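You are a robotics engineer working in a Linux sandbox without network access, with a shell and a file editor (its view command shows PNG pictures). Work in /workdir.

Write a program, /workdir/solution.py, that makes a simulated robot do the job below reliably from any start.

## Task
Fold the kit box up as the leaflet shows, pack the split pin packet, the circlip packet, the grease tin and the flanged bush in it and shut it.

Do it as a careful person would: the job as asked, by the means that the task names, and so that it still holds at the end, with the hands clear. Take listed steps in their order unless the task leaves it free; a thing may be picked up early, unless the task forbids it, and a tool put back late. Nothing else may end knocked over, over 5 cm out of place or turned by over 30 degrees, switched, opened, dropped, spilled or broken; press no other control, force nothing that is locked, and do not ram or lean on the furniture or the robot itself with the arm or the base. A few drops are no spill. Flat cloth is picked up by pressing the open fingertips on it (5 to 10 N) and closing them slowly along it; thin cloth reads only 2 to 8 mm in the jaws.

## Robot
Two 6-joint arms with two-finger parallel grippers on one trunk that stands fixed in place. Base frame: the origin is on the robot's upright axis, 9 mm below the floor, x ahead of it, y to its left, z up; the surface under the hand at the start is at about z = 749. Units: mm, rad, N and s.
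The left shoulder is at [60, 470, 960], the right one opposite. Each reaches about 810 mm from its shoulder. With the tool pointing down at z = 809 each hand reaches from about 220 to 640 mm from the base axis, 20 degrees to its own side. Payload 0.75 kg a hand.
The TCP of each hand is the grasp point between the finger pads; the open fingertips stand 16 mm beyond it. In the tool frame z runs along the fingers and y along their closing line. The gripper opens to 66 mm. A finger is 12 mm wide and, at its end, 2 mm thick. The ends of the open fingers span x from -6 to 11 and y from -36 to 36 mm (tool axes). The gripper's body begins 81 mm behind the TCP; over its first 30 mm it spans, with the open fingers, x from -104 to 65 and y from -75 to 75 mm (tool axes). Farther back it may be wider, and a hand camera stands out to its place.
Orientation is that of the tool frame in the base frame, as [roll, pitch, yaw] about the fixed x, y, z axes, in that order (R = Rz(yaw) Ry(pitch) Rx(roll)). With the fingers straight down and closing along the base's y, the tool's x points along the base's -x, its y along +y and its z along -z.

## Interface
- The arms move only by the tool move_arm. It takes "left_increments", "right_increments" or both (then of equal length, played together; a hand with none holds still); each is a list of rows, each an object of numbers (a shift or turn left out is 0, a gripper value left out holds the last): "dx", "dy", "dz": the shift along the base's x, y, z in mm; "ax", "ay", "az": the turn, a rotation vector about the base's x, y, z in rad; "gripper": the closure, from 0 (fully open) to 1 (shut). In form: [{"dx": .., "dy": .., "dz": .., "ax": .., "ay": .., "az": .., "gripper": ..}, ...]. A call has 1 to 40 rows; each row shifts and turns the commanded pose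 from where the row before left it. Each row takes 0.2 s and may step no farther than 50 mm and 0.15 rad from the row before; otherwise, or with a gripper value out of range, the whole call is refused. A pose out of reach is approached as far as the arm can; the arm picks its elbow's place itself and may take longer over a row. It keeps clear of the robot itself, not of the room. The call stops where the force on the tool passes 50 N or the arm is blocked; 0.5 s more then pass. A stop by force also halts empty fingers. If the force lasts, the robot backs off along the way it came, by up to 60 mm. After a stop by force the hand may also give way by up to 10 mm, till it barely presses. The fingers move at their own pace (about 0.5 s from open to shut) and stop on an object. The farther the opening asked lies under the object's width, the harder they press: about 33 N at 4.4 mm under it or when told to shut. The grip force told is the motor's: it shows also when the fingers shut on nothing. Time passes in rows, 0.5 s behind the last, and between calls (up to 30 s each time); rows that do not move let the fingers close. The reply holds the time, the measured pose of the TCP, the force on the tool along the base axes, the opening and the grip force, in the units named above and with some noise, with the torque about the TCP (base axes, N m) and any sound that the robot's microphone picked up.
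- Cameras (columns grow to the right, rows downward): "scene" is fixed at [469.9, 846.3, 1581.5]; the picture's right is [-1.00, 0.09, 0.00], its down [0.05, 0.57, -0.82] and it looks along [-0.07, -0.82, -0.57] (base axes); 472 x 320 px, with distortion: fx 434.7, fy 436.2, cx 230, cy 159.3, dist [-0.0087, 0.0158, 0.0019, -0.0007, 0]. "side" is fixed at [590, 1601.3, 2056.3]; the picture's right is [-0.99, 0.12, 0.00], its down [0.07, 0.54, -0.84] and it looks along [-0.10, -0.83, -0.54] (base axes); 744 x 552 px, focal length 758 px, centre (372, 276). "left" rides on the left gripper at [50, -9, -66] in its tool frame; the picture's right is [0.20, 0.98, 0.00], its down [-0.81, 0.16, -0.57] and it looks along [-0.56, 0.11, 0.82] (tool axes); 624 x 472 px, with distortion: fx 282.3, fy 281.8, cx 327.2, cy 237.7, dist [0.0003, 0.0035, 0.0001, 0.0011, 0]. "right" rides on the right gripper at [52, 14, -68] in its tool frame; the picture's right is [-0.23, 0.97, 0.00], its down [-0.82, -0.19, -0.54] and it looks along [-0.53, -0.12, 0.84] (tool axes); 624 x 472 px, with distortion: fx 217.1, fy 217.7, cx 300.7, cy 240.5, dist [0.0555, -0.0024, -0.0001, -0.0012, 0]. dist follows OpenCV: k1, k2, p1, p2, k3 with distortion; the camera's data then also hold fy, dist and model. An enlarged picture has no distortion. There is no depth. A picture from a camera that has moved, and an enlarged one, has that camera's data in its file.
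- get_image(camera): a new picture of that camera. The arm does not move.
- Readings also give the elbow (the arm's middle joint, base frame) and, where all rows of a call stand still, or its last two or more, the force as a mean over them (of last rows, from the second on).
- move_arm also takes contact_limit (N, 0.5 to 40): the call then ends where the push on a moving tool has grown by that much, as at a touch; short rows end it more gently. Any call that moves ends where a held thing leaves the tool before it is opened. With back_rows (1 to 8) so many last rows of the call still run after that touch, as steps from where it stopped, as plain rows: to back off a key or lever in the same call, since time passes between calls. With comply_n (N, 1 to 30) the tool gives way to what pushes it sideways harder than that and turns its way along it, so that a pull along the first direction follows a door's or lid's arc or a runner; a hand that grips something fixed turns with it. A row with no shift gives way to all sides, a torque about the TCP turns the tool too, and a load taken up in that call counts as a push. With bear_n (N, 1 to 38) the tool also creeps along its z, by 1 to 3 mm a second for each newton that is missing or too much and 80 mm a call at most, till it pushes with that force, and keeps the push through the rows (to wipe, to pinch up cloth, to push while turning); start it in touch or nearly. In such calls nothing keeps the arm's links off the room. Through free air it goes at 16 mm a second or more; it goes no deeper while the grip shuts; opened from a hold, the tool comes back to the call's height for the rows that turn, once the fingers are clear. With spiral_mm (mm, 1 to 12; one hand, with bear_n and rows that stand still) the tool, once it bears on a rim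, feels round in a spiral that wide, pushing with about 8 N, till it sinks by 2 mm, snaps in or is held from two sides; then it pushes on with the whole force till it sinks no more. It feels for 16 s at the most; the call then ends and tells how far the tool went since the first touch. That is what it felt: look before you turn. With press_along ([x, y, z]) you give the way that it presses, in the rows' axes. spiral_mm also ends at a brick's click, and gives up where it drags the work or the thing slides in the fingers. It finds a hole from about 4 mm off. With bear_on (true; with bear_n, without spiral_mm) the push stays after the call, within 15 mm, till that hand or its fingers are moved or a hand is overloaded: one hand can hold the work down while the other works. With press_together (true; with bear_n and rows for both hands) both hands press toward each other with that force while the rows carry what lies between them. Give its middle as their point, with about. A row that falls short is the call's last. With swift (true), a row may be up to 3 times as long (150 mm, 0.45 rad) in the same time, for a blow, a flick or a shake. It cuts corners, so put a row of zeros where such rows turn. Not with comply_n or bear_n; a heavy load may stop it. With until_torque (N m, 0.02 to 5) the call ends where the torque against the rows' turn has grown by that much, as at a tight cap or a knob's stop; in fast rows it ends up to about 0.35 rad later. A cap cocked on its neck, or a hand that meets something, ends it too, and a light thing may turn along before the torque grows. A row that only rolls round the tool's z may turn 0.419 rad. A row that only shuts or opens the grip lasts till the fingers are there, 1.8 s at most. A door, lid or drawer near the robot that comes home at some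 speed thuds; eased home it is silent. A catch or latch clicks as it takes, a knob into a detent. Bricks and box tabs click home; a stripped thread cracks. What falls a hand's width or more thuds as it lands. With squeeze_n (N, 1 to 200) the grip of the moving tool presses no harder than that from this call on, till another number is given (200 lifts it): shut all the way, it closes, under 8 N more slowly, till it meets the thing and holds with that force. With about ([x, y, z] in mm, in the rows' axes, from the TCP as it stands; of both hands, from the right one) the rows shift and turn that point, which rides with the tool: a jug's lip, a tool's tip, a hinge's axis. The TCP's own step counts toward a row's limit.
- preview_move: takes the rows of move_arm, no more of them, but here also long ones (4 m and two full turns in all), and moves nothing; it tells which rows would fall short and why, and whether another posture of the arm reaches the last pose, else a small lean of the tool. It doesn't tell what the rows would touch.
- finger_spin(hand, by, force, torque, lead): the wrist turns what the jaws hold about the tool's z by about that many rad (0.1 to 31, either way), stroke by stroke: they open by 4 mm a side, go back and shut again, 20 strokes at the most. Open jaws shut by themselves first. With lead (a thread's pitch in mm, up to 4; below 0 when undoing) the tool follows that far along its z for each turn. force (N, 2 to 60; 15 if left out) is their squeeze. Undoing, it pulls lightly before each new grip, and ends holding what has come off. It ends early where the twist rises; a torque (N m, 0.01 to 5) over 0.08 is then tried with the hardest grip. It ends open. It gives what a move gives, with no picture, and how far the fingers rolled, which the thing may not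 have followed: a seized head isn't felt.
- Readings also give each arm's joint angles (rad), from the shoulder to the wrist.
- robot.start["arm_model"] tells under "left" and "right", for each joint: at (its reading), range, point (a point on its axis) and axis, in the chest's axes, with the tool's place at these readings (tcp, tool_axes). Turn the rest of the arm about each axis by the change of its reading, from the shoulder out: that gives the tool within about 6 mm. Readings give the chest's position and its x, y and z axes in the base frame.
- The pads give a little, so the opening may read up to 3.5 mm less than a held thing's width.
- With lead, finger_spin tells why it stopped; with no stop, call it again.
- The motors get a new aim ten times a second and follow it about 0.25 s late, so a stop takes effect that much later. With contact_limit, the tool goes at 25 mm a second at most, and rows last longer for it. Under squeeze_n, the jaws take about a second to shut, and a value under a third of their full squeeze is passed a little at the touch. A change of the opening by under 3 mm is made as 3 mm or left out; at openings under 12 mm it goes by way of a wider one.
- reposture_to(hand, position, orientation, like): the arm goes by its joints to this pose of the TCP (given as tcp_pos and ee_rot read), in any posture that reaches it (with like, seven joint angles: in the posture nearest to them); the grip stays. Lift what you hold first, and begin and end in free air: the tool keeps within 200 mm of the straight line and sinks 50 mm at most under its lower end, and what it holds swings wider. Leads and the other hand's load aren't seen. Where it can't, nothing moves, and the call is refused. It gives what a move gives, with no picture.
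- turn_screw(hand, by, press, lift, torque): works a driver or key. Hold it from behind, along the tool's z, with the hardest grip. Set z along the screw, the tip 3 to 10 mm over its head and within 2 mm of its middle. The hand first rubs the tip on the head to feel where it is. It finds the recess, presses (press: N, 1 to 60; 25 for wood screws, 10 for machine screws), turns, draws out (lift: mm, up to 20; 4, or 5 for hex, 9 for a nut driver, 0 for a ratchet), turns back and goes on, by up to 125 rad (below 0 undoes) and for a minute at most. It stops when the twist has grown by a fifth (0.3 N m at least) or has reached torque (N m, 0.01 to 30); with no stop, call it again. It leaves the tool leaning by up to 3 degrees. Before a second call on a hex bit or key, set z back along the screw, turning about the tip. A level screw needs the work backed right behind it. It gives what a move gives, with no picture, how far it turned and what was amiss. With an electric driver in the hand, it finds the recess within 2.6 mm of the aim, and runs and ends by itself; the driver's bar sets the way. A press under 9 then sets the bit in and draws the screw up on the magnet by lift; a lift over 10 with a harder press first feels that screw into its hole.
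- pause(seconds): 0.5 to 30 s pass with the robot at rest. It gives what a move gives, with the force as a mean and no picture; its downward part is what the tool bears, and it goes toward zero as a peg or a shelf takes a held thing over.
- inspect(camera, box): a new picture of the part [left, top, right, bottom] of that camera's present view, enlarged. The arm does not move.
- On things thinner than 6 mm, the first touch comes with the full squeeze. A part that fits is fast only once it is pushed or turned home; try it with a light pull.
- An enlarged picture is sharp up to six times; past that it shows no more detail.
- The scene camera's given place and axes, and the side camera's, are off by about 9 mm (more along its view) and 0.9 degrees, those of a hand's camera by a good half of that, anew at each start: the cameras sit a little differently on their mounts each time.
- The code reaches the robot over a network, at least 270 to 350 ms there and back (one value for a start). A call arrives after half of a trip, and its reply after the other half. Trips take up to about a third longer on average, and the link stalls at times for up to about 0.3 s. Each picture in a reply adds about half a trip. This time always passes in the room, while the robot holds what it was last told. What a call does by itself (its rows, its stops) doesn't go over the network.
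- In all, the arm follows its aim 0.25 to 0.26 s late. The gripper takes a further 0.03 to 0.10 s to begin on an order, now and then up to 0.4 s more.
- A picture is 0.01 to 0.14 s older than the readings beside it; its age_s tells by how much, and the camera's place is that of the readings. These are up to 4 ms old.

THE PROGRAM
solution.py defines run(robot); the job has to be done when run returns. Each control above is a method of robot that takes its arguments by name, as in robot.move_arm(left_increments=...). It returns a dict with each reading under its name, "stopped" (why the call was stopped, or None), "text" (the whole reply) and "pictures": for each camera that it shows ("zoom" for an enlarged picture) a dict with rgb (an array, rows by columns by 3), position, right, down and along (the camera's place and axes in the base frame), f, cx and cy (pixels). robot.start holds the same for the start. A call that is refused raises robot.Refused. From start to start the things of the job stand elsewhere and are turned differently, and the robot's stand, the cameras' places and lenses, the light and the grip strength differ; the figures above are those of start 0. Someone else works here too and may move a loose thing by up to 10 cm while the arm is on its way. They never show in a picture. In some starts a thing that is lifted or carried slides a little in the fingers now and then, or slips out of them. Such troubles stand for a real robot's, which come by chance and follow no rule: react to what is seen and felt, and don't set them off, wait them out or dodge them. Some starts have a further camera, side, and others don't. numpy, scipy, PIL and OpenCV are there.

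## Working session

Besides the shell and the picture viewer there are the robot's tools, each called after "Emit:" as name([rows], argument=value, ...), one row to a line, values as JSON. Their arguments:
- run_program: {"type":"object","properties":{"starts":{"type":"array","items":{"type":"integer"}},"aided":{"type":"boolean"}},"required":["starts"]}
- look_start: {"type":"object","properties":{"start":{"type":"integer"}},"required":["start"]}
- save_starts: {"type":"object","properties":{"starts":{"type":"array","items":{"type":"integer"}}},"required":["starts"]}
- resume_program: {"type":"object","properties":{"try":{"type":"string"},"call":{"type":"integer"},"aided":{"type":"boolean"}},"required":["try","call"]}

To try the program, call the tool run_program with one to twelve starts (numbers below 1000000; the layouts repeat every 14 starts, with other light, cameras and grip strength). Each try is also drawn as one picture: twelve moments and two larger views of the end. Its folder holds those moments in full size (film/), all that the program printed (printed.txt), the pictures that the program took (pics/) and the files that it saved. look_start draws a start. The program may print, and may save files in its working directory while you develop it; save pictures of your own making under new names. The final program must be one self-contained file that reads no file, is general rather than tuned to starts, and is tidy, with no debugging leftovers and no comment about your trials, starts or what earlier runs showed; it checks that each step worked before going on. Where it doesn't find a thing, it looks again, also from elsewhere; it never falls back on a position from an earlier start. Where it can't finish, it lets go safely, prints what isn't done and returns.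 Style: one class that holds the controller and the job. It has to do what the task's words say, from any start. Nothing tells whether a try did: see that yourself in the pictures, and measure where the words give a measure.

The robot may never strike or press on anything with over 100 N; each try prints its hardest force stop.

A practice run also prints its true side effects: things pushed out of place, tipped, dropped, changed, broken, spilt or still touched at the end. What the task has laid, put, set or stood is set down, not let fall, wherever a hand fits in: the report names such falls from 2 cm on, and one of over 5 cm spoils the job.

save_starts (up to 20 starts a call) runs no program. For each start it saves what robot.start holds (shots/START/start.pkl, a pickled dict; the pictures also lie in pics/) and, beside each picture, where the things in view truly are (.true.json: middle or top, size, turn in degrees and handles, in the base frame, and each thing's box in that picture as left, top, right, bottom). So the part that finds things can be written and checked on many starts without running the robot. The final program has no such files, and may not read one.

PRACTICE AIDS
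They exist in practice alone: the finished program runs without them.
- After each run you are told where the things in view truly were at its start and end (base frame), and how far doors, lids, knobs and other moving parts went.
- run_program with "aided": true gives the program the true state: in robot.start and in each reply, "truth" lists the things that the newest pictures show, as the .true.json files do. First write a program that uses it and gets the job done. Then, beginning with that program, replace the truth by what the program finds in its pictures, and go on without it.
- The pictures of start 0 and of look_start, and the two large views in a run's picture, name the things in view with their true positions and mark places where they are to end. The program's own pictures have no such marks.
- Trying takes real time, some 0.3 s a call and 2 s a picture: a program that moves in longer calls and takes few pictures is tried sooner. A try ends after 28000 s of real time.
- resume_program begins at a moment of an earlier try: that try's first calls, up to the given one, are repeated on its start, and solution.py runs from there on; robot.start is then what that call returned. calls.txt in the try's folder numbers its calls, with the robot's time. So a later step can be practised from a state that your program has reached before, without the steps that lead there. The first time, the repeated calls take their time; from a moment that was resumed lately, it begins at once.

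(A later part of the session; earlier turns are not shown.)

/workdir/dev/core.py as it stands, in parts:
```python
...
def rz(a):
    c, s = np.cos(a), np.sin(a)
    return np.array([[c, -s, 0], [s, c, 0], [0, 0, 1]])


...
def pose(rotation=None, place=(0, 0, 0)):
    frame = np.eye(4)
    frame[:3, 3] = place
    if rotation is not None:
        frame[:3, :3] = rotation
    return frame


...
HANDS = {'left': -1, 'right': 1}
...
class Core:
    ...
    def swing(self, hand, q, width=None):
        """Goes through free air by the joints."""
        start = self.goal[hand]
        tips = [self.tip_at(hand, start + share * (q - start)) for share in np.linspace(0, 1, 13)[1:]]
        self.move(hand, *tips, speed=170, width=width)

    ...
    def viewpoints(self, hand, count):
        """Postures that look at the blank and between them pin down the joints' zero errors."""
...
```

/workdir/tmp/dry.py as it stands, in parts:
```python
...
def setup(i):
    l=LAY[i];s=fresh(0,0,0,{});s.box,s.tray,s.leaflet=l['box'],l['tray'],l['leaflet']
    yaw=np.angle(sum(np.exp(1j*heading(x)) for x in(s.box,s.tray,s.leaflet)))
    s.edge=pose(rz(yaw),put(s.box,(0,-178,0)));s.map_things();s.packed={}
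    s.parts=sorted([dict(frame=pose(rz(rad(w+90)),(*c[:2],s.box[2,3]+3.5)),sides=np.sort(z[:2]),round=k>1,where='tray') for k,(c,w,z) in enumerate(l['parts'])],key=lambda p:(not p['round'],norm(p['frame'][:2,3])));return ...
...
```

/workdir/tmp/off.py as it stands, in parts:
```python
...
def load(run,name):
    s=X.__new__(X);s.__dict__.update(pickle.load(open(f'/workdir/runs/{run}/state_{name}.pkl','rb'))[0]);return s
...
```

```bash
cd /workdir/tmp; cat > q2.py <<'E'
from dry import *
import core
for i in (13,7,11):
  for k in range(6):
    s=setup(i);r=np.random.default_rng(k);s.box=s.box@pose(rz(r.normal()*.02),r.normal(size=3)*(10,10,10));s.zero={h:np.zeros(6) for h in HANDS}
    o=[]
    for h in HANDS:
        V=s.viewpoints(h,9);o.append((h,len(V),np.max(V,0).round(2).tolist(),np.min(V,0).round(2).tolist()))
        for q in V:
            s.zero[h]=r.normal(size=6)*[.03,.015,.02,.05,.05,.05]
            try: s.swing(h,q)
            except RuntimeError as e: o.append(('FAIL',q.round(2)))
    print(i,o[:1],[x for x in o if x[0]=='FAIL'])
E
timeout 550 python q2.py; cat ../runs/083_start195/calls.txt | awk '{print $4}' | uniq -c | tr '\n' ' ' | cut -c1-100; python - <<'E'
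import pickle,numpy as np
np.set_printoptions(precision=2,suppress=True)
f=open('/workdir/runs/083_start195/lag.pkl','rb')
try:
    while 1:
        d=pickle.load(f)
        if d['h']=='left': print(d['n'],d['q'])
except EOFError: pass
E
```

```text
13 [('left', 9, [-0.81, 1.02, 1.19, 0.19, 0.97, 1.85], [-1.21, 0.79, 0.55, -1.12, 0.47, -1.78])] []
13 [('left', 9, [-0.82, 1.07, 1.16, 0.19, 0.94, 1.85], [-1.21, 0.79, 0.63, -1.13, 0.56, -1.78])] []
13 [('left', 9, [-0.81, 1.09, 1.26, 0.19, 0.89, 1.9], [-1.21, 0.74, 0.62, -1.22, 0.57, -1.35])] []
13 [('left', 9, [-0.74, 1.08, 1.33, 0.24, 0.99, 1.91], [-1.2, 0.67, 0.55, -1.22, 0.45, -1.81])] []
13 [('left', 9, [-0.81, 1.06, 1.15, 0.27, 1.01, 1.83], [-1.21, 0.82, 0.58, -1.08, 0.5, -1.69])] []
13 [('left', 9, [-0.76, 1.07, 1.32, 0.25, 1.01, 1.88], [-1.21, 0.69, 0.56, -1.15, 0.53, -1.35])] []
7 [('left', 9, [-0.76, 1.06, 1.33, 0.26, 1.01, 1.89], [-1.21, 0.68, 0.6, -1.16, 0.53, -1.35])] []
7 [('left', 9, [-0.82, 1.09, 1.27, 0.25, 0.92, 1.89], [-1.22, 0.72, 0.6, -1.19, 0.59, -1.62])] []
7 [('left', 9, [-0.76, 1.06, 1.36, 0.13, 1.08, 1.77], [-1.21, 0.68, 0.58, -1.28, 0.52, -1.42])] []
7 [('left', 9, [-0.73, 1.03, 1.42, 0.26, 1.01, 1.78], [-1.2, 0.61, 0.71, -1.26, 0.54, -1.47])] []
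7 [('left', 9, [-0.76, 1.09, 1.25, 0.24, 1.02, 1.99], [-1.21, 0.7, 0.56, -1.13, 0.53, -1.79])] []
7 [('left', 9, [-0.75, 1.07, 1.38, 0.25, 1.07, 1.74], [-1.22, 0.62, 0.6, -1.21, 0.58, -1.46])] []
11 [('left', 9, [-0.7, 1.07, 1.54, 0.19, 1.22, 1.94], [-1.21, 0.48, 0.61, -1.29, 0.45, -1.44])] []
11 [('left', 9, [-0.71, 1.06, 1.63, 0.16, 1.21, 1.94], [-1.22, 0.56, 0.58, -1.3, 0.45, -1.47])] []
11 [('left', 9, [-0.74, 1.07, 1.49, 0.19, 1.21, 1.95], [-1.22, 0.64, 0.67, -1.25, 0.46, -1.48])] []
11 [('left', 9, [-0.71, 1.01, 1.54, 0.26, 1.29, 1.96], [-1.21, 0.58, 0.63, -1.24, 0.48, -1.87])] []
11 [('left', 9, [-0.69, 1.02, 1.61, 0.26, 1.26, 1.83], [-1.2, 0.49, 0.58, -1.27, 0.48, -1.39])] []
11 [('left', 9, [-0.74, 1.05, 1.6, 0.18, 1.23, 1.92], [-1.19, 0.58, 0.63, -1.25, 0.51, -1.48])] []
      2 get_image       1 move_arm       2 get_image       1 move_arm       1 pause       1 get_imag
3 [-0.54 -0.21  1.85 -0.02  1.44  0.02]
34 [-1.2   0.9   0.96 -0.06  0.56 -1.26]
37 [-1.21  0.98  0.7  -0.01  0.84 -1.2 ]
40 [-0.9   0.78  1.14 -1.03  0.77 -0.72]
43 [-1.   -0.2   1.5  -0.    1.75 -0.  ]
45 [-0.6  -0.2   1.5  -0.    1.75  0.  ]
47 [-0.2  -0.21  1.5   0.    1.75  0.  ]
49 [-0.55 -0.2   1.84  0.    1.45 -0.  ]
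87 [-1.2   0.91  0.96 -0.06  0.56 -1.26]
90 [-1.21  0.98  0.7  -0.    0.84 -1.2 ]
93 [-0.89  0.78  1.14 -1.03  0.77 -0.73]
96 [-1.   -0.2   1.5  -0.01  1.75  0.  ]
98 [-0.6  -0.2   1.5   0.    1.75  0.01]
100 [-0.2  -0.21  1.5   0.    1.75 -0.  ]
102 [-0.55 -0.2   1.85  0.    1.45 -0.  ]
140 [-1.2   0.91  0.96 -0.07  0.55 -1.25]
143 [-1.22  0.98  0.69 -0.    0.85 -1.21]
146 [-0.89  0.78  1.14 -1.03  0.77 -0.72]
```

Emit:
run_program(starts=[161,163,165,167,168,171,173,177,180,189,193,195], aided=true)

```text
start 161: the program ran to its end; ended at 1355 s after 591 calls; force stops 2, the hardest at 50 N; side effects: none; picture: runs/084_start161/film.png
truly, at the start (base frame, mm): kit box middle [355.0, -266.0, 735.0], turned -106.0 degrees; split pin packet middle [442.0, 47.0, 747.0], turned -49.0 degrees; kit box inside top [356.0, -266.0, 736.0], turned -106.0 degrees; circlip packet middle [422.0, -54.0, 746.0], turned -52.0 degrees; grease tin middle [349.0, 63.0, 746.0], turned 75.0 degrees; flanged bush middle [318.0, -21.0, 747.0], turned -143.0 degrees; kit box front wall middle [262.0, -239.0, 735.0], turned to -0.0 degrees (shut 90.0, open 0.0); kit box wall top middle [235.0, -232.0, 735.0], turned to -0.0 degrees (shut 90.0, open 0.0); kit box left side middle [389.0, -144.0, 735.0], turned to 0.0 degrees (shut 90.0, open 0.0); kit box back wall middle [447.0, -292.0, 735.0], turned to -0.0 degrees (shut 90.0, open 0.0); kit box inner wall middle [209.0, -224.0, 735.0], turned to -0.0 degrees (shut 90.0, open 0.0); kit box left front ear middle [295.0, -118.0, 735.0], turned to -0.0 degrees (shut 90.0, open 0.0); kit box right side middle [320.0, -387.0, 735.0], turned to 0.0 degrees (shut 90.0, open 0.0); kit box right front ear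 middle [227.0, -360.0, 735.0], turned to -0.0 degrees (shut 90.0, open 0.0); kit box left back ear middle [481.0, -170.0, 735.0], turned to 0.0 degrees (shut 90.0, open 0.0); service kit tray middle [393.0, 4.0, 740.0], turned -103.0 degrees
truly, at the end (base frame, mm): kit box middle [373.0, -242.0, 735.0], turned -107.0 degrees; split pin packet middle [442.0, 47.0, 747.0], turned -49.0 degrees; kit box inside top [374.0, -242.0, 737.0], turned -107.0 degrees; circlip packet middle [422.0, -54.0, 746.0], turned -52.0 degrees; grease tin middle [349.0, 63.0, 746.0], turned 75.0 degrees; flanged bush middle [318.0, -21.0, 747.0], turned -143.0 degrees; kit box left side middle [404.0, -141.0, 759.0], turned to 80.0 degrees (shut 90.0, open 0.0); kit box left back ear middle [466.0, -188.0, 764.0], turned to 79.1 degrees (shut 90.0, open 0.0); kit box left front ear middle [337.0, -149.0, 764.0], turned to 102.1 degrees (shut 90.0, open 0.0); kit box inner wall middle [308.0, -222.0, 792.0], turned to 7.0 degrees (shut 90.0, open 0.0); kit box wall top middle [285.0, -214.0, 780.0], turned to 85.5 degrees (shut 90.0, open 0.0); service kit tray middle [393.0, 4.0, 740.0], turned -103.0 degrees; kit box front wall middle [293.0, -217.0, 757.0], turned to 61.4 degrees (shut 90.0, open 0.0); kit box back wall middle [465.0, -270.0, 735.0], turned to -0.0 degrees (shut 90.0, open 0.0); kit box left lid wing middle [589.0, -188.0, 735.0], turned to 0.6 degrees (shut 90.0, open 0.0); kit box right back ear middle [419.0, -340.0, 764.0], turned to 78.9 degrees (shut 90.0, open 0.0)
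truly, parts that move: kit box front wall turns from 90 (shut) to 0 (open) degrees: -0 at the start, -1.3 to 107.2 on the way, 61.4 at the end; kit box wall top turns from 90 (shut) to 0 (open) degrees: -0 at the start, -0.2 to 144.9 on the way, 85.5 at the end; kit box left side turns from 90 (shut) to 0 (open) degrees: 0 at the start, 0 to 136.7 on the way, 80 at the end; kit box back wall turns from 90 (shut) to 0 (open) degrees: -0 at the start, -0.4 to 0.4 on the way, -0 at the end; kit box inner wall turns from 90 (shut) to 0 (open) degrees: -0 at the start, -0 to 19.8 on the way, 7 at the end; kit box left front ear turns from 90 (shut) to 0 (open) degrees: -0 at the start, -3.1 to 171.7 on the way, 102.1 at the end; kit box right side turns from 90 (shut) to 0 (open) degrees: 0 at the start, 0 to 136.3 on the way, 79 at the end; kit box right front ear turns from 90 (shut) to 0 (open) degrees: -0 at the start, -2.5 to 172 on the way, 103.2 at the end
lock the front wall: a move was stopped in row 5 (left hand): the force on the tool passed its limit at 50 N
lock the front wall: the finger is not on the front wall
lock the front wall: the right hand has no hold
ERROR SystemError('enough') [('run', 7), ('go', 128), ('work', 1199), ('begin', 126)]

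start 163: the program ran to its end; ended at 1793 s after 841 calls; force stops 1, the hardest at 64 N; side effects: none; picture: runs/084_start163/film.png
truly, at the start (base frame, mm): kit box middle [357.0, -153.0, 744.0], turned -129.0 degrees; split pin packet middle [605.0, 50.0, 756.0], turned 35.0 degrees; kit box inside top [358.0, -154.0, 746.0], turned -129.0 degrees; circlip packet middle [527.0, -5.0, 756.0], turned -157.0 degrees; grease tin middle [524.0, 129.0, 755.0], turned -94.0 degrees; flanged bush middle [470.0, 72.0, 756.0], turned -56.0 degrees; kit box left front ear middle [360.0, 7.0, 744.0], turned to -0.0 degrees (shut 90.0, open 0.0); service kit tray middle [531.0, 73.0, 749.0], turned -140.0 degrees; kit box left side middle [436.0, -55.0, 744.0], turned to 0.0 degrees (shut 90.0, open 0.0); kit box front wall middle [282.0, -92.0, 744.0], turned to -0.0 degrees (shut 90.0, open 0.0); kit box wall top middle [260.0, -75.0, 744.0], turned to -0.0 degrees (shut 90.0, open 0.0); kit box right side middle [277.0, -251.0, 744.0], turned to 0.0 degrees (shut 90.0, open 0.0); kit box right front ear middle [202.0, -189.0, 744.0], turned to -0.0 degrees (shut 90.0, open 0.0); kit box inner wall middle [239.0, -57.0, 744.0], turned to -0.0 degrees (shut 90.0, open 0.0); kit box back wall middle [432.0, -213.0, 744.0], turned to -0.0 degrees (shut 90.0, open 0.0); kit box right back ear middle [352.0, -311.0, 744.0], turned to 0.0 degrees (shut 90.0, open 0.0)
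truly, at the end (base frame, mm): kit box middle [348.0, -91.0, 744.0], turned -155.0 degrees; split pin packet middle [305.0, -128.0, 755.0], turned -56.0 degrees; kit box inside top [349.0, -92.0, 746.0], turned -155.0 degrees; circlip packet middle [398.0, -78.0, 755.0], turned 121.0 degrees; grease tin middle [335.0, -70.0, 755.0], turned -109.0 degrees; flanged bush middle [361.0, -120.0, 755.0], turned -102.0 degrees; kit box right back ear middle [309.0, -184.0, 769.0], turned to 89.4 degrees (shut 90.0, open 0.0); kit box leaflet middle [512.0, -611.0, 875.0], turned -145.0 degrees; kit box back wall middle [378.0, -157.0, 769.0], turned to 87.4 degrees (shut 90.0, open 0.0); kit box right lid wing middle [263.0, -134.0, 775.0], turned to 96.6 degrees (shut 90.0, open 0.0); kit box lid middle [351.0, -97.0, 794.0], turned to 92.2 degrees (shut 90.0, open 0.0); kit box right side middle [255.0, -133.0, 769.0], turned to 89.2 degrees (shut 90.0, open 0.0); kit box left back ear middle [444.0, -122.0, 769.0], turned to 89.4 degrees (shut 90.0, open 0.0); kit box left front ear middle [385.0, 2.0, 769.0], turned to 89.6 degrees (shut 90.0, open 0.0); kit box wall top middle [319.0, -28.0, 794.0], turned to 87.0 degrees (shut 90.0, open 0.0); kit box left lid wing middle [435.0, -55.0, 775.0], turned to 98.3 degrees (shut 90.0, open 0.0)
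truly, parts that move: kit box left front ear turns from 90 (shut) to 0 (open) degrees: -0 at the start, -3.4 to 136.5 on the way, 89.6 at the end; kit box left side turns from 90 (shut) to 0 (open) degrees: 0 at the start, 0 to 137 on the way, 89.2 at the end; kit box front wall turns from 90 (shut) to 0 (open) degrees: -0 at the start, -1 to 98.6 on the way, 89.4 at the end; kit box wall top turns from 90 (shut) to 0 (open) degrees: -0 at the start, -0 to 97.2 on the way, 87 at the end; kit box right side turns from 90 (shut) to 0 (open) degrees: 0 at the start, 0 to 135.9 on the way, 89.2 at the end; kit box right front ear turns from 90 (shut) to 0 (open) degrees: -0 at the start, -2 to 138.3 on the way, 89.6 at the end; kit box inner wall turns from 90 (shut) to 0 (open) degrees: -0 at the start, -0 to 110.2 on the way, 92.1 at the end; kit box back wall turns from 90 (shut) to 0 (open) degrees: -0 at the start, -0.9 to 90 on the way, 87.4 at the end
lock the front wall: a move was stopped in row 3 (right hand): the force on the tool passed its limit at 64 N
DONE {'Rbe': 89, 'back': 87, 'Rw': 97, 'lid': 92, 'Rs': 89, 'Lbe': 89, 'Lfe': 90, 'top': 87, 'Lw': 98}

start 165: the program ran to its end; ended at 1964 s after 879 calls; force stops 1, the hardest at 56 N; side effects: none; picture: runs/084_start165/film.png
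truly, at the start (base frame, mm): kit box middle [343.0, -208.0, 732.0], turned -101.0 degrees; split pin packet middle [404.0, 72.0, 742.0], turned 59.0 degrees; kit box inside top [345.0, -208.0, 733.0], turned -101.0 degrees; circlip packet middle [377.0, -19.0, 744.0], turned -24.0 degrees; grease tin middle [310.0, 96.0, 743.0], turned 131.0 degrees; flanged bush middle [276.0, 2.0, 743.0], turned 149.0 degrees; service kit tray middle [333.0, 54.0, 737.0], turned -103.0 degrees; kit box left side middle [366.0, -84.0, 732.0], turned to 0.0 degrees (shut 90.0, open 0.0); kit box back wall middle [438.0, -226.0, 732.0], turned to -0.0 degrees (shut 90.0, open 0.0); kit box front wall middle [248.0, -190.0, 732.0], turned to -0.0 degrees (shut 90.0, open 0.0); kit box left front ear middle [271.0, -66.0, 732.0], turned to -0.0 degrees (shut 90.0, open 0.0); kit box left back ear middle [460.0, -102.0, 732.0], turned to 0.0 degrees (shut 90.0, open 0.0); kit box right side middle [320.0, -332.0, 732.0], turned to 0.0 degrees (shut 90.0, open 0.0); kit box wall top middle [221.0, -185.0, 732.0], turned to -0.0 degrees (shut 90.0, open 0.0); kit box right back ear middle [414.0, -350.0, 732.0], turned to 0.0 degrees (shut 90.0, open 0.0); kit box right front ear middle [224.0, -314.0, 732.0], turned to -0.0 degrees (shut 90.0, open 0.0)
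truly, at the end (base frame, mm): kit box middle [310.0, -186.0, 732.0], turned -148.0 degrees; split pin packet middle [405.0, 73.0, 742.0], turned 60.0 degrees; kit box inside top [310.0, -188.0, 733.0], turned -148.0 degrees; circlip packet middle [377.0, -17.0, 744.0], turned -24.0 degrees; grease tin middle [325.0, 11.0, 743.0], turned 135.0 degrees; flanged bush middle [323.0, -214.0, 743.0], turned -63.0 degrees; kit box lid flap middle [425.0, -374.0, 860.0], turned to 46.7 degrees (shut 90.0, open 0.0); kit box right lid wing middle [311.0, -369.0, 817.0], turned to 98.7 degrees (shut 90.0, open 0.0); kit box lid middle [396.0, -326.0, 800.0], turned to 0.1 degrees (shut 90.0, open 0.0); kit box left lid wing middle [471.0, -270.0, 817.0], turned to 100.2 degrees (shut 90.0, open 0.0); kit box right back ear middle [283.0, -286.0, 757.0], turned to 83.8 degrees (shut 90.0, open 0.0); kit box wall top middle [274.0, -128.0, 781.0], turned to 79.3 degrees (shut 90.0, open 0.0); kit box back wall middle [357.0, -264.0, 746.0], turned to 36.5 degrees (shut 90.0, open 0.0); kit box right side middle [223.0, -240.0, 756.0], turned to 88.6 degrees (shut 90.0, open 0.0); kit box left back ear middle [410.0, -208.0, 757.0], turned to 83.9 degrees (shut 90.0, open 0.0); kit box inner wall middle [276.0, -131.0, 758.0], turned to 99.7 degrees (shut 90.0, open 0.0)
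truly, parts that move: kit box left side turns from 90 (shut) to 0 (open) degrees: 0 at the start, 0 to 136.4 on the way, 88.6 at the end; kit box back wall turns from 90 (shut) to 0 (open) degrees: -0 at the start, -0.4 to 81.8 on the way, 36.5 at the end; kit box front wall turns from 90 (shut) to 0 (open) degrees: -0 at the start, -0.1 to 98.9 on the way, 89.5 at the end; kit box left front ear turns from 90 (shut) to 0 (open) degrees: -0 at the start, -2.7 to 137.4 on the way, 89.9 at the end; kit box left back ear turns from 90 (shut) to 0 (open) degrees: 0 at the start, -2.8 to 137.9 on the way, 83.9 at the end; kit box right side turns from 90 (shut) to 0 (open) degrees: 0 at the start, 0 to 136.4 on the way, 88.6 at the end; kit box wall top turns from 90 (shut) to 0 (open) degrees: -0 at the start, -0.2 to 96.7 on the way, 79.3 at the end; kit box right back ear turns from 90 (shut) to 0 (open) degrees: 0 at the start, -2.8 to 137.2 on the way, 83.8 at the end
pack part 2 of 4: the part is not in the fingers
pack part 2 of 4: the part is not where it was
pack part 2 of 4: the part is not where it was
ERROR SystemError('enough') [('run', 7), ('go', 128), ('work', 1199), ('begin', 126)]

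start 167: the program ran to its end; ended at 1530 s after 637 calls; force stops 1, the hardest at 55 N; side effects: none; picture: runs/084_start167/film.png
truly, at the start (base frame, mm): kit box middle [362.0, -285.0, 732.0], turned -101.0 degrees; split pin packet middle [444.0, 26.0, 744.0], turned -66.0 degrees; kit box inside top [364.0, -285.0, 733.0], turned -101.0 degrees; circlip packet middle [462.0, -73.0, 743.0], turned 149.0 degrees; grease tin middle [371.0, 33.0, 743.0], turned -152.0 degrees; flanged bush middle [349.0, -57.0, 743.0], turned -143.0 degrees; service kit tray middle [405.0, -4.0, 737.0], turned -95.0 degrees; kit box left front ear middle [292.0, -142.0, 732.0], turned to -0.0 degrees (shut 90.0, open 0.0); kit box left side middle [387.0, -161.0, 732.0], turned to 0.0 degrees (shut 90.0, open 0.0); kit box back wall middle [457.0, -304.0, 732.0], turned to -0.0 degrees (shut 90.0, open 0.0); kit box right back ear middle [431.0, -427.0, 732.0], turned to 0.0 degrees (shut 90.0, open 0.0); kit box right side middle [337.0, -408.0, 732.0], turned to 0.0 degrees (shut 90.0, open 0.0); kit box lid middle [546.0, -322.0, 732.0], turned to 0.0 degrees (shut 90.0, open 0.0); kit box front wall middle [268.0, -265.0, 732.0], turned to -0.0 degrees (shut 90.0, open 0.0); kit box left back ear middle [481.0, -180.0, 732.0], turned to 0.0 degrees (shut 90.0, open 0.0); kit box right lid wing middle [526.0, -436.0, 732.0], turned to 0.0 degrees (shut 90.0, open 0.0)
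truly, at the end (base frame, mm): kit box middle [470.0, -313.0, 732.0], turned 158.0 degrees; split pin packet middle [443.0, 25.0, 744.0], turned -67.0 degrees; kit box inside top [470.0, -314.0, 733.0], turned 158.0 degrees; circlip packet middle [465.0, -47.0, 743.0], turned 135.0 degrees; grease tin middle [370.0, 33.0, 743.0], turned -152.0 degrees; flanged bush middle [348.0, -57.0, 743.0], turned -143.0 degrees; kit box right side middle [365.0, -270.0, 753.0], turned to 62.1 degrees (shut 90.0, open 0.0); kit box right back ear middle [360.0, -348.0, 766.0], turned to 78.0 degrees (shut 90.0, open 0.0); kit box right front ear middle [412.0, -222.0, 767.0], turned to 101.8 degrees (shut 90.0, open 0.0); kit box back wall middle [434.0, -402.0, 732.0], turned to -0.0 degrees (shut 90.0, open 0.0); kit box right lid wing middle [311.0, -453.0, 750.0], turned to 97.0 degrees (shut 90.0, open 0.0); kit box inner wall middle [503.0, -232.0, 743.0], turned to 20.6 degrees (shut 90.0, open 0.0); kit box front wall middle [506.0, -225.0, 740.0], turned to 20.6 degrees (shut 90.0, open 0.0); kit box wall top middle [513.0, -207.0, 749.0], turned to 155.1 degrees (shut 90.0, open 0.0); kit box lid middle [400.0, -486.0, 732.0], turned to 0.0 degrees (shut 90.0, open 0.0); kit box left back ear middle [524.0, -414.0, 766.0], turned to 79.4 degrees (shut 90.0, open 0.0)
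truly, parts that move: kit box left front ear turns from 90 (shut) to 0 (open) degrees: -0 at the start, -2.4 to 170.2 on the way, 122.2 at the end; kit box left side turns from 90 (shut) to 0 (open) degrees: 0 at the start, 0 to 136.3 on the way, 53.6 at the end; kit box back wall turns from 90 (shut) to 0 (open) degrees: -0 at the start, -1 to 10.9 on the way, -0 at the end; kit box right back ear turns from 90 (shut) to 0 (open) degrees: 0 at the start, -3.4 to 136.7 on the way, 78 at the end; kit box right side turns from 90 (shut) to 0 (open) degrees: 0 at the start, 0 to 137 on the way, 62.1 at the end; kit box lid turns from 90 (shut) to 0 (open) degrees: 0 at the start, -0.6 to 0.3 on the way, 0 at the end; kit box front wall turns from 90 (shut) to 0 (open) degrees: -0 at the start, -1.9 to 123.1 on the way, 20.6 at the end; kit box left back ear turns from 90 (shut) to 0 (open) degrees: 0 at the start, -2.4 to 138.6 on the way, 79.4 at the end
lock the front wall: the tabs did not click
fold the right side: the right hand has no room
fold the right side: the right hand has no hold
ERROR SystemError('enough') [('run', 7), ('go', 128), ('work', 1199), ('begin', 126)]

start 168: the program ran to its end; ended at 1731 s after 804 calls; force stops 1, the hardest at 52 N; side effects: none; picture: runs/084_start168/film.png
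truly, at the start (base frame, mm): kit box middle [269.0, -138.0, 750.0], turned -136.0 degrees; split pin packet middle [563.0, -13.0, 761.0], turned -57.0 degrees; kit box inside top [270.0, -139.0, 752.0], turned -136.0 degrees; circlip packet middle [510.0, -68.0, 761.0], turned -140.0 degrees; grease tin middle [493.0, 52.0, 761.0], turned -48.0 degrees; flanged bush middle [419.0, 29.0, 762.0], turned 90.0 degrees; kit box left front ear middle [292.0, 20.0, 750.0], turned to -0.0 degrees (shut 90.0, open 0.0); kit box left side middle [360.0, -51.0, 750.0], turned to 0.0 degrees (shut 90.0, open 0.0); kit box lid middle [399.0, -273.0, 750.0], turned to 0.0 degrees (shut 90.0, open 0.0); kit box back wall middle [336.0, -207.0, 750.0], turned to -0.0 degrees (shut 90.0, open 0.0); kit box right lid wing middle [317.0, -355.0, 750.0], turned to 0.0 degrees (shut 90.0, open 0.0); kit box lid flap middle [458.0, -336.0, 750.0], turned to 0.0 degrees (shut 90.0, open 0.0); service kit tray middle [506.0, 17.0, 755.0], turned -134.0 degrees; kit box right back ear middle [244.0, -294.0, 750.0], turned to 0.0 degrees (shut 90.0, open 0.0); kit box left lid wing middle [484.0, -195.0, 750.0], turned to 0.0 degrees (shut 90.0, open 0.0); kit box inner wall middle [164.0, -29.0, 750.0], turned to -0.0 degrees (shut 90.0, open 0.0)
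truly, at the end (base frame, mm): kit box middle [301.0, -137.0, 750.0], turned -140.0 degrees; split pin packet middle [356.0, -119.0, 760.0], turned -44.0 degrees; kit box inside top [303.0, -139.0, 752.0], turned -140.0 degrees; circlip packet middle [263.0, -180.0, 760.0], turned -44.0 degrees; grease tin middle [290.0, -124.0, 760.0], turned 20.0 degrees; flanged bush middle [320.0, -164.0, 761.0], turned -37.0 degrees; kit box right back ear middle [289.0, -238.0, 775.0], turned to 89.4 degrees (shut 90.0, open 0.0); kit box back wall middle [348.0, -193.0, 775.0], turned to 87.4 degrees (shut 90.0, open 0.0); kit box right lid wing middle [231.0, -202.0, 782.0], turned to 93.8 degrees (shut 90.0, open 0.0); kit box lid middle [306.0, -143.0, 800.0], turned to 91.6 degrees (shut 90.0, open 0.0); kit box leaflet middle [431.0, -645.0, 881.0], turned -149.0 degrees; kit box right side middle [224.0, -203.0, 775.0], turned to 89.2 degrees (shut 90.0, open 0.0); kit box left back ear middle [402.0, -142.0, 775.0], turned to 89.4 degrees (shut 90.0, open 0.0); kit box wall top middle [257.0, -85.0, 799.0], turned to 90.1 degrees (shut 90.0, open 0.0); kit box left lid wing middle [376.0, -79.0, 782.0], turned to 97.8 degrees (shut 90.0, open 0.0); kit box lid flap middle [263.0, -91.0, 781.0], turned to 87.9 degrees (shut 90.0, open 0.0)
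truly, parts that move: kit box left front ear turns from 90 (shut) to 0 (open) degrees: -0 at the start, -3.1 to 137.4 on the way, 89.6 at the end; kit box left side turns from 90 (shut) to 0 (open) degrees: 0 at the start, 0 to 136.7 on the way, 89.2 at the end; kit box lid turns from 90 (shut) to 0 (open) degrees: 0 at the start, -1.1 to 91.6 on the way, 91.6 at the end; kit box back wall turns from 90 (shut) to 0 (open) degrees: -0 at the start, -0.5 to 90.5 on the way, 87.4 at the end; kit box right lid wing turns from 90 (shut) to 0 (open) degrees: 0 at the start, 0 to 172 on the way, 93.8 at the end; kit box lid flap turns from 90 (shut) to 0 (open) degrees: 0 at the start, 0 to 104 on the way, 87.9 at the end; kit box right back ear turns from 90 (shut) to 0 (open) degrees: 0 at the start, -2.9 to 137.3 on the way, 89.4 at the end; kit box left lid wing turns from 90 (shut) to 0 (open) degrees: 0 at the start, 0 to 172 on the way, 97.8 at the end
lock the front wall: a move was stopped in row 12 (right hand): the force on the tool passed its limit at 52 N
DONE {'Rbe': 89, 'back': 87, 'Rw': 94, 'lid': 92, 'Rs': 89, 'Lbe': 89, 'top': 90, 'Rfe': 90, 'Lw': 98, 'flap': 88}

start 171: the program ran to its end; ended at 1314 s after 598 calls; force stops 2, the hardest at 62 N; side effects: none; picture: runs/084_start171/film.png
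truly, at the start (base frame, mm): kit box middle [308.0, -150.0, 736.0], turned -95.0 degrees; split pin packet middle [407.0, 177.0, 747.0], turned 70.0 degrees; kit box inside top [309.0, -150.0, 737.0], turned -95.0 degrees; circlip packet middle [417.0, 73.0, 747.0], turned -16.0 degrees; grease tin middle [333.0, 55.0, 747.0], turned -41.0 degrees; flanged bush middle [296.0, 137.0, 747.0], turned 53.0 degrees; service kit tray middle [354.0, 123.0, 741.0], turned -80.0 degrees; kit box back wall middle [404.0, -158.0, 736.0], turned to -0.0 degrees (shut 90.0, open 0.0); kit box front wall middle [212.0, -142.0, 736.0], turned to -0.0 degrees (shut 90.0, open 0.0); kit box left side middle [318.0, -24.0, 736.0], turned to 0.0 degrees (shut 90.0, open 0.0); kit box right side middle [297.0, -276.0, 736.0], turned to 0.0 degrees (shut 90.0, open 0.0); kit box wall top middle [184.0, -140.0, 736.0], turned to -0.0 degrees (shut 90.0, open 0.0); kit box left back ear middle [413.0, -32.0, 736.0], turned to 0.0 degrees (shut 90.0, open 0.0); kit box right back ear middle [393.0, -283.0, 736.0], turned to 0.0 degrees (shut 90.0, open 0.0); kit box inner wall middle [157.0, -137.0, 736.0], turned to -0.0 degrees (shut 90.0, open 0.0); kit box left front ear middle [221.0, -16.0, 736.0], turned to -0.0 degrees (shut 90.0, open 0.0)
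truly, at the end (base frame, mm): kit box middle [397.0, -173.0, 736.0], turned -153.0 degrees; split pin packet middle [407.0, 177.0, 747.0], turned 70.0 degrees; kit box inside top [398.0, -174.0, 737.0], turned -153.0 degrees; circlip packet middle [417.0, 73.0, 747.0], turned -16.0 degrees; grease tin middle [333.0, 55.0, 747.0], turned -41.0 degrees; flanged bush middle [296.0, 137.0, 747.0], turned 53.0 degrees; kit box right back ear middle [354.0, -278.0, 768.0], turned to 75.7 degrees (shut 90.0, open 0.0); kit box inner wall middle [355.0, -90.0, 809.0], turned to 1.3 degrees (shut 90.0, open 0.0); kit box left back ear middle [506.0, -200.0, 769.0], turned to 79.5 degrees (shut 90.0, open 0.0); kit box right side middle [298.0, -223.0, 759.0], turned to 68.3 degrees (shut 90.0, open 0.0); kit box right front ear middle [291.0, -149.0, 769.0], turned to 87.8 degrees (shut 90.0, open 0.0); kit box back wall middle [441.0, -259.0, 736.0], turned to -0.0 degrees (shut 90.0, open 0.0); kit box wall top middle [354.0, -87.0, 782.0], turned to 35.8 degrees (shut 90.0, open 0.0); kit box front wall middle [359.0, -98.0, 757.0], turned to 59.4 degrees (shut 90.0, open 0.0); kit box left side middle [496.0, -123.0, 759.0], turned to 68.3 degrees (shut 90.0, open 0.0); kit box left front ear middle [440.0, -73.0, 769.0], turned to 88.3 degrees (shut 90.0, open 0.0)
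truly, parts that move: kit box back wall turns from 90 (shut) to 0 (open) degrees: -0 at the start, -0.7 to 0.9 on the way, -0 at the end; kit box front wall turns from 90 (shut) to 0 (open) degrees: -0 at the start, -0.8 to 104 on the way, 59.4 at the end; kit box left side turns from 90 (shut) to 0 (open) degrees: 0 at the start, 0 to 136.5 on the way, 68.3 at the end; kit box right side turns from 90 (shut) to 0 (open) degrees: 0 at the start, 0 to 136.5 on the way, 68.3 at the end; kit box wall top turns from 90 (shut) to 0 (open) degrees: -0 at the start, -0.1 to 64.6 on the way, 35.8 at the end; kit box left back ear turns from 90 (shut) to 0 (open) degrees: 0 at the start, -3 to 138.1 on the way, 79.5 at the end; kit box right back ear turns from 90 (shut) to 0 (open) degrees: 0 at the start, -2.8 to 136.6 on the way, 75.7 at the end; kit box inner wall turns from 90 (shut) to 0 (open) degrees: -0 at the start, -0.2 to 12.9 on the way, 1.3 at the end
lock the front wall: a move was stopped in row 6 (right hand): the force on the tool passed its limit at 57 N
lock the front wall: a move was stopped in row 7 (right hand): the force on the tool passed its limit at 62 N
lock the front wall: the finger is not on the front wall
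ERROR SystemError('enough') [('run', 7), ('go', 128), ('work', 1199), ('begin', 126)]

start 173: the program ran to its end; ended at 1386 s after 630 calls; force stops 4, the hardest at 73 N; side effects: none; picture: runs/084_start173/film.png
truly, at the start (base frame, mm): kit box middle [402.0, -78.0, 745.0], turned -121.0 degrees; split pin packet middle [548.0, 155.0, 755.0], turned -171.0 degrees; kit box inside top [403.0, -78.0, 746.0], turned -121.0 degrees; circlip packet middle [515.0, 91.0, 755.0], turned -79.0 degrees; grease tin middle [466.0, 187.0, 755.0], turned -158.0 degrees; flanged bush middle [432.0, 129.0, 756.0], turned -48.0 degrees; kit box right side middle [336.0, -185.0, 745.0], turned to 0.0 degrees (shut 90.0, open 0.0); kit box right front ear middle [253.0, -135.0, 745.0], turned to -0.0 degrees (shut 90.0, open 0.0); kit box front wall middle [319.0, -28.0, 745.0], turned to -0.0 degrees (shut 90.0, open 0.0); kit box wall top middle [295.0, -13.0, 745.0], turned to -0.0 degrees (shut 90.0, open 0.0); kit box inner wall middle [272.0, 1.0, 745.0], turned to -0.0 degrees (shut 90.0, open 0.0); kit box right back ear middle [418.0, -235.0, 745.0], turned to 0.0 degrees (shut 90.0, open 0.0); kit box back wall middle [484.0, -128.0, 745.0], turned to -0.0 degrees (shut 90.0, open 0.0); kit box left front ear middle [384.0, 81.0, 745.0], turned to -0.0 degrees (shut 90.0, open 0.0); service kit tray middle [492.0, 156.0, 750.0], turned -121.0 degrees; kit box left side middle [467.0, 30.0, 745.0], turned to 0.0 degrees (shut 90.0, open 0.0)
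truly, at the end (base frame, mm): kit box middle [369.0, -130.0, 745.0], turned -164.0 degrees; split pin packet middle [548.0, 155.0, 755.0], turned -171.0 degrees; kit box inside top [369.0, -132.0, 746.0], turned -164.0 degrees; circlip packet middle [515.0, 91.0, 755.0], turned -79.0 degrees; grease tin middle [466.0, 187.0, 755.0], turned -158.0 degrees; flanged bush middle [432.0, 129.0, 756.0], turned -48.0 degrees; kit box right back ear middle [314.0, -223.0, 773.0], turned to 79.2 degrees (shut 90.0, open 0.0); kit box inner wall middle [343.0, -42.0, 812.0], turned to 1.5 degrees (shut 90.0, open 0.0); kit box left back ear middle [465.0, -178.0, 773.0], turned to 79.6 degrees (shut 90.0, open 0.0); kit box right side middle [268.0, -160.0, 769.0], turned to 81.0 degrees (shut 90.0, open 0.0); kit box back wall middle [396.0, -223.0, 745.0], turned to -0.0 degrees (shut 90.0, open 0.0); kit box right front ear middle [275.0, -82.0, 773.0], turned to 80.5 degrees (shut 90.0, open 0.0); kit box wall top middle [341.0, -34.0, 787.0], turned to 56.2 degrees (shut 90.0, open 0.0); kit box left side middle [470.0, -101.0, 769.0], turned to 81.2 degrees (shut 90.0, open 0.0); kit box lid middle [421.0, -310.0, 745.0], turned to 0.0 degrees (shut 90.0, open 0.0); kit box front wall middle [344.0, -47.0, 764.0], turned to 52.0 degrees (shut 90.0, open 0.0)
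truly, parts that move: kit box right side turns from 90 (shut) to 0 (open) degrees: 0 at the start, 0 to 136.4 on the way, 81 at the end; kit box right front ear turns from 90 (shut) to 0 (open) degrees: -0 at the start, -2.7 to 136.8 on the way, 80.5 at the end; kit box front wall turns from 90 (shut) to 0 (open) degrees: -0 at the start, -0.8 to 90.9 on the way, 52 at the end; kit box wall top turns from 90 (shut) to 0 (open) degrees: -0 at the start, -0.1 to 95.7 on the way, 56.2 at the end; kit box inner wall turns from 90 (shut) to 0 (open) degrees: -0 at the start, -0 to 12.3 on the way, 1.5 at the end; kit box right back ear turns from 90 (shut) to 0 (open) degrees: 0 at the start, -2.8 to 137.5 on the way, 79.2 at the end; kit box back wall turns from 90 (shut) to 0 (open) degrees: -0 at the start, -0.3 to 0.4 on the way, -0 at the end; kit box left front ear turns from 90 (shut) to 0 (open) degrees: -0 at the start, -2.5 to 137.2 on the way, 80.6 at the end
lock the front wall: a move was stopped in row 8 (right hand): the force on the tool passed its limit at 68 N
lock the front wall: a move was stopped in row 8 (right hand): the force on the tool passed its limit at 73 N
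lock the front wall: a move was stopped in row 9 (right hand): the force on the tool passed its limit at 68 N
ERROR SystemError('enough') [('run', 7), ('go', 128), ('work', 1199), ('begin', 126)]

start 177: the program ran to its end; ended at 1264 s after 539 calls; force stops 1, the hardest at 60 N; side effects: kit box on the floor; picture: runs/084_start177/film.png
truly, at the start (base frame, mm): kit box middle [357.0, -153.0, 744.0], turned -129.0 degrees; split pin packet middle [605.0, 50.0, 756.0], turned 35.0 degrees; kit box inside top [358.0, -154.0, 746.0], turned -129.0 degrees; circlip packet middle [527.0, -5.0, 756.0], turned -157.0 degrees; grease tin middle [524.0, 129.0, 755.0], turned -94.0 degrees; flanged bush middle [470.0, 72.0, 756.0], turned -56.0 degrees; kit box back wall middle [432.0, -213.0, 744.0], turned to -0.0 degrees (shut 90.0, open 0.0); kit box right back ear middle [352.0, -311.0, 744.0], turned to 0.0 degrees (shut 90.0, open 0.0); kit box lid middle [502.0, -271.0, 744.0], turned to 0.0 degrees (shut 90.0, open 0.0); kit box right side middle [277.0, -251.0, 744.0], turned to 0.0 degrees (shut 90.0, open 0.0); kit box right lid wing middle [432.0, -362.0, 744.0], turned to 0.0 degrees (shut 90.0, open 0.0); kit box left back ear middle [510.0, -115.0, 744.0], turned to 0.0 degrees (shut 90.0, open 0.0); kit box left side middle [436.0, -55.0, 744.0], turned to 0.0 degrees (shut 90.0, open 0.0); kit box front wall middle [282.0, -92.0, 744.0], turned to -0.0 degrees (shut 90.0, open 0.0); kit box left lid wing middle [577.0, -183.0, 744.0], turned to 0.0 degrees (shut 90.0, open 0.0); kit box lid flap middle [569.0, -325.0, 744.0], turned to 0.0 degrees (shut 90.0, open 0.0)
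truly, at the end (base frame, mm): kit box middle [535.0, 507.0, 4.0], turned 23.0 degrees; split pin packet middle [605.0, 50.0, 756.0], turned 35.0 degrees; kit box inside top [534.0, 508.0, 6.0], turned 23.0 degrees; circlip packet middle [527.0, -5.0, 756.0], turned -157.0 degrees; grease tin middle [524.0, 129.0, 755.0], turned -94.0 degrees; flanged bush middle [470.0, 72.0, 756.0], turned -56.0 degrees; service kit tray middle [531.0, 73.0, 749.0], turned -140.0 degrees
truly, parts that move: kit box back wall turns from 90 (shut) to 0 (open) degrees: -0 at the start, -0.4 to 2.4 on the way, 2.4 at the end; kit box right back ear turns from 90 (shut) to 0 (open) degrees: 0 at the start, -2.8 to 137.2 on the way, 79.2 at the end; kit box lid turns from 90 (shut) to 0 (open) degrees: 0 at the start, -1.7 to 0.1 on the way, -0 at the end; kit box right side turns from 90 (shut) to 0 (open) degrees: 0 at the start, 0 to 136.4 on the way, 83.7 at the end; kit box right lid wing turns from 90 (shut) to 0 (open) degrees: 0 at the start, 0 to 172 on the way, 97.4 at the end; kit box left back ear turns from 90 (shut) to 0 (open) degrees: 0 at the start, -3.5 to 138.1 on the way, 79.8 at the end; kit box left side turns from 90 (shut) to 0 (open) degrees: 0 at the start, 0 to 136.9 on the way, 83.7 at the end; kit box front wall turns from 90 (shut) to 0 (open) degrees: -0 at the start, -0.3 to 87 on the way, 80.8 at the end
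fold the right side: the right hand has no hold
fold the right back ear: the hands have no room
fold the right back ear: the right hand has no room
ERROR SystemError('enough') [('run', 7), ('go', 128), ('work', 1199), ('begin', 126)]

start 180: the program ran to its end; ended at 1333 s after 577 calls; force stops 4, the hardest at 65 N; side effects: none; picture: runs/084_start180/film.png
truly, at the start (base frame, mm): kit box middle [314.0, -124.0, 733.0], turned -106.0 degrees; split pin packet middle [493.0, 189.0, 745.0], turned -153.0 degrees; kit box inside top [316.0, -125.0, 734.0], turned -106.0 degrees; circlip packet middle [491.0, 112.0, 744.0], turned 10.0 degrees; grease tin middle [369.0, 119.0, 743.0], turned 94.0 degrees; flanged bush middle [357.0, 216.0, 744.0], turned -6.0 degrees; service kit tray middle [431.0, 165.0, 738.0], turned -92.0 degrees; kit box front wall middle [222.0, -97.0, 733.0], turned to -0.0 degrees (shut 90.0, open 0.0); kit box wall top middle [195.0, -89.0, 733.0], turned to -0.0 degrees (shut 90.0, open 0.0); kit box left side middle [350.0, -3.0, 733.0], turned to 0.0 degrees (shut 90.0, open 0.0); kit box left front ear middle [256.0, 24.0, 733.0], turned to -0.0 degrees (shut 90.0, open 0.0); kit box inner wall middle [169.0, -81.0, 733.0], turned to -0.0 degrees (shut 90.0, open 0.0); kit box back wall middle [407.0, -151.0, 733.0], turned to -0.0 degrees (shut 90.0, open 0.0); kit box right side middle [279.0, -245.0, 733.0], turned to 0.0 degrees (shut 90.0, open 0.0); kit box right front ear middle [185.0, -218.0, 733.0], turned to -0.0 degrees (shut 90.0, open 0.0); kit box left back ear middle [442.0, -30.0, 733.0], turned to 0.0 degrees (shut 90.0, open 0.0)
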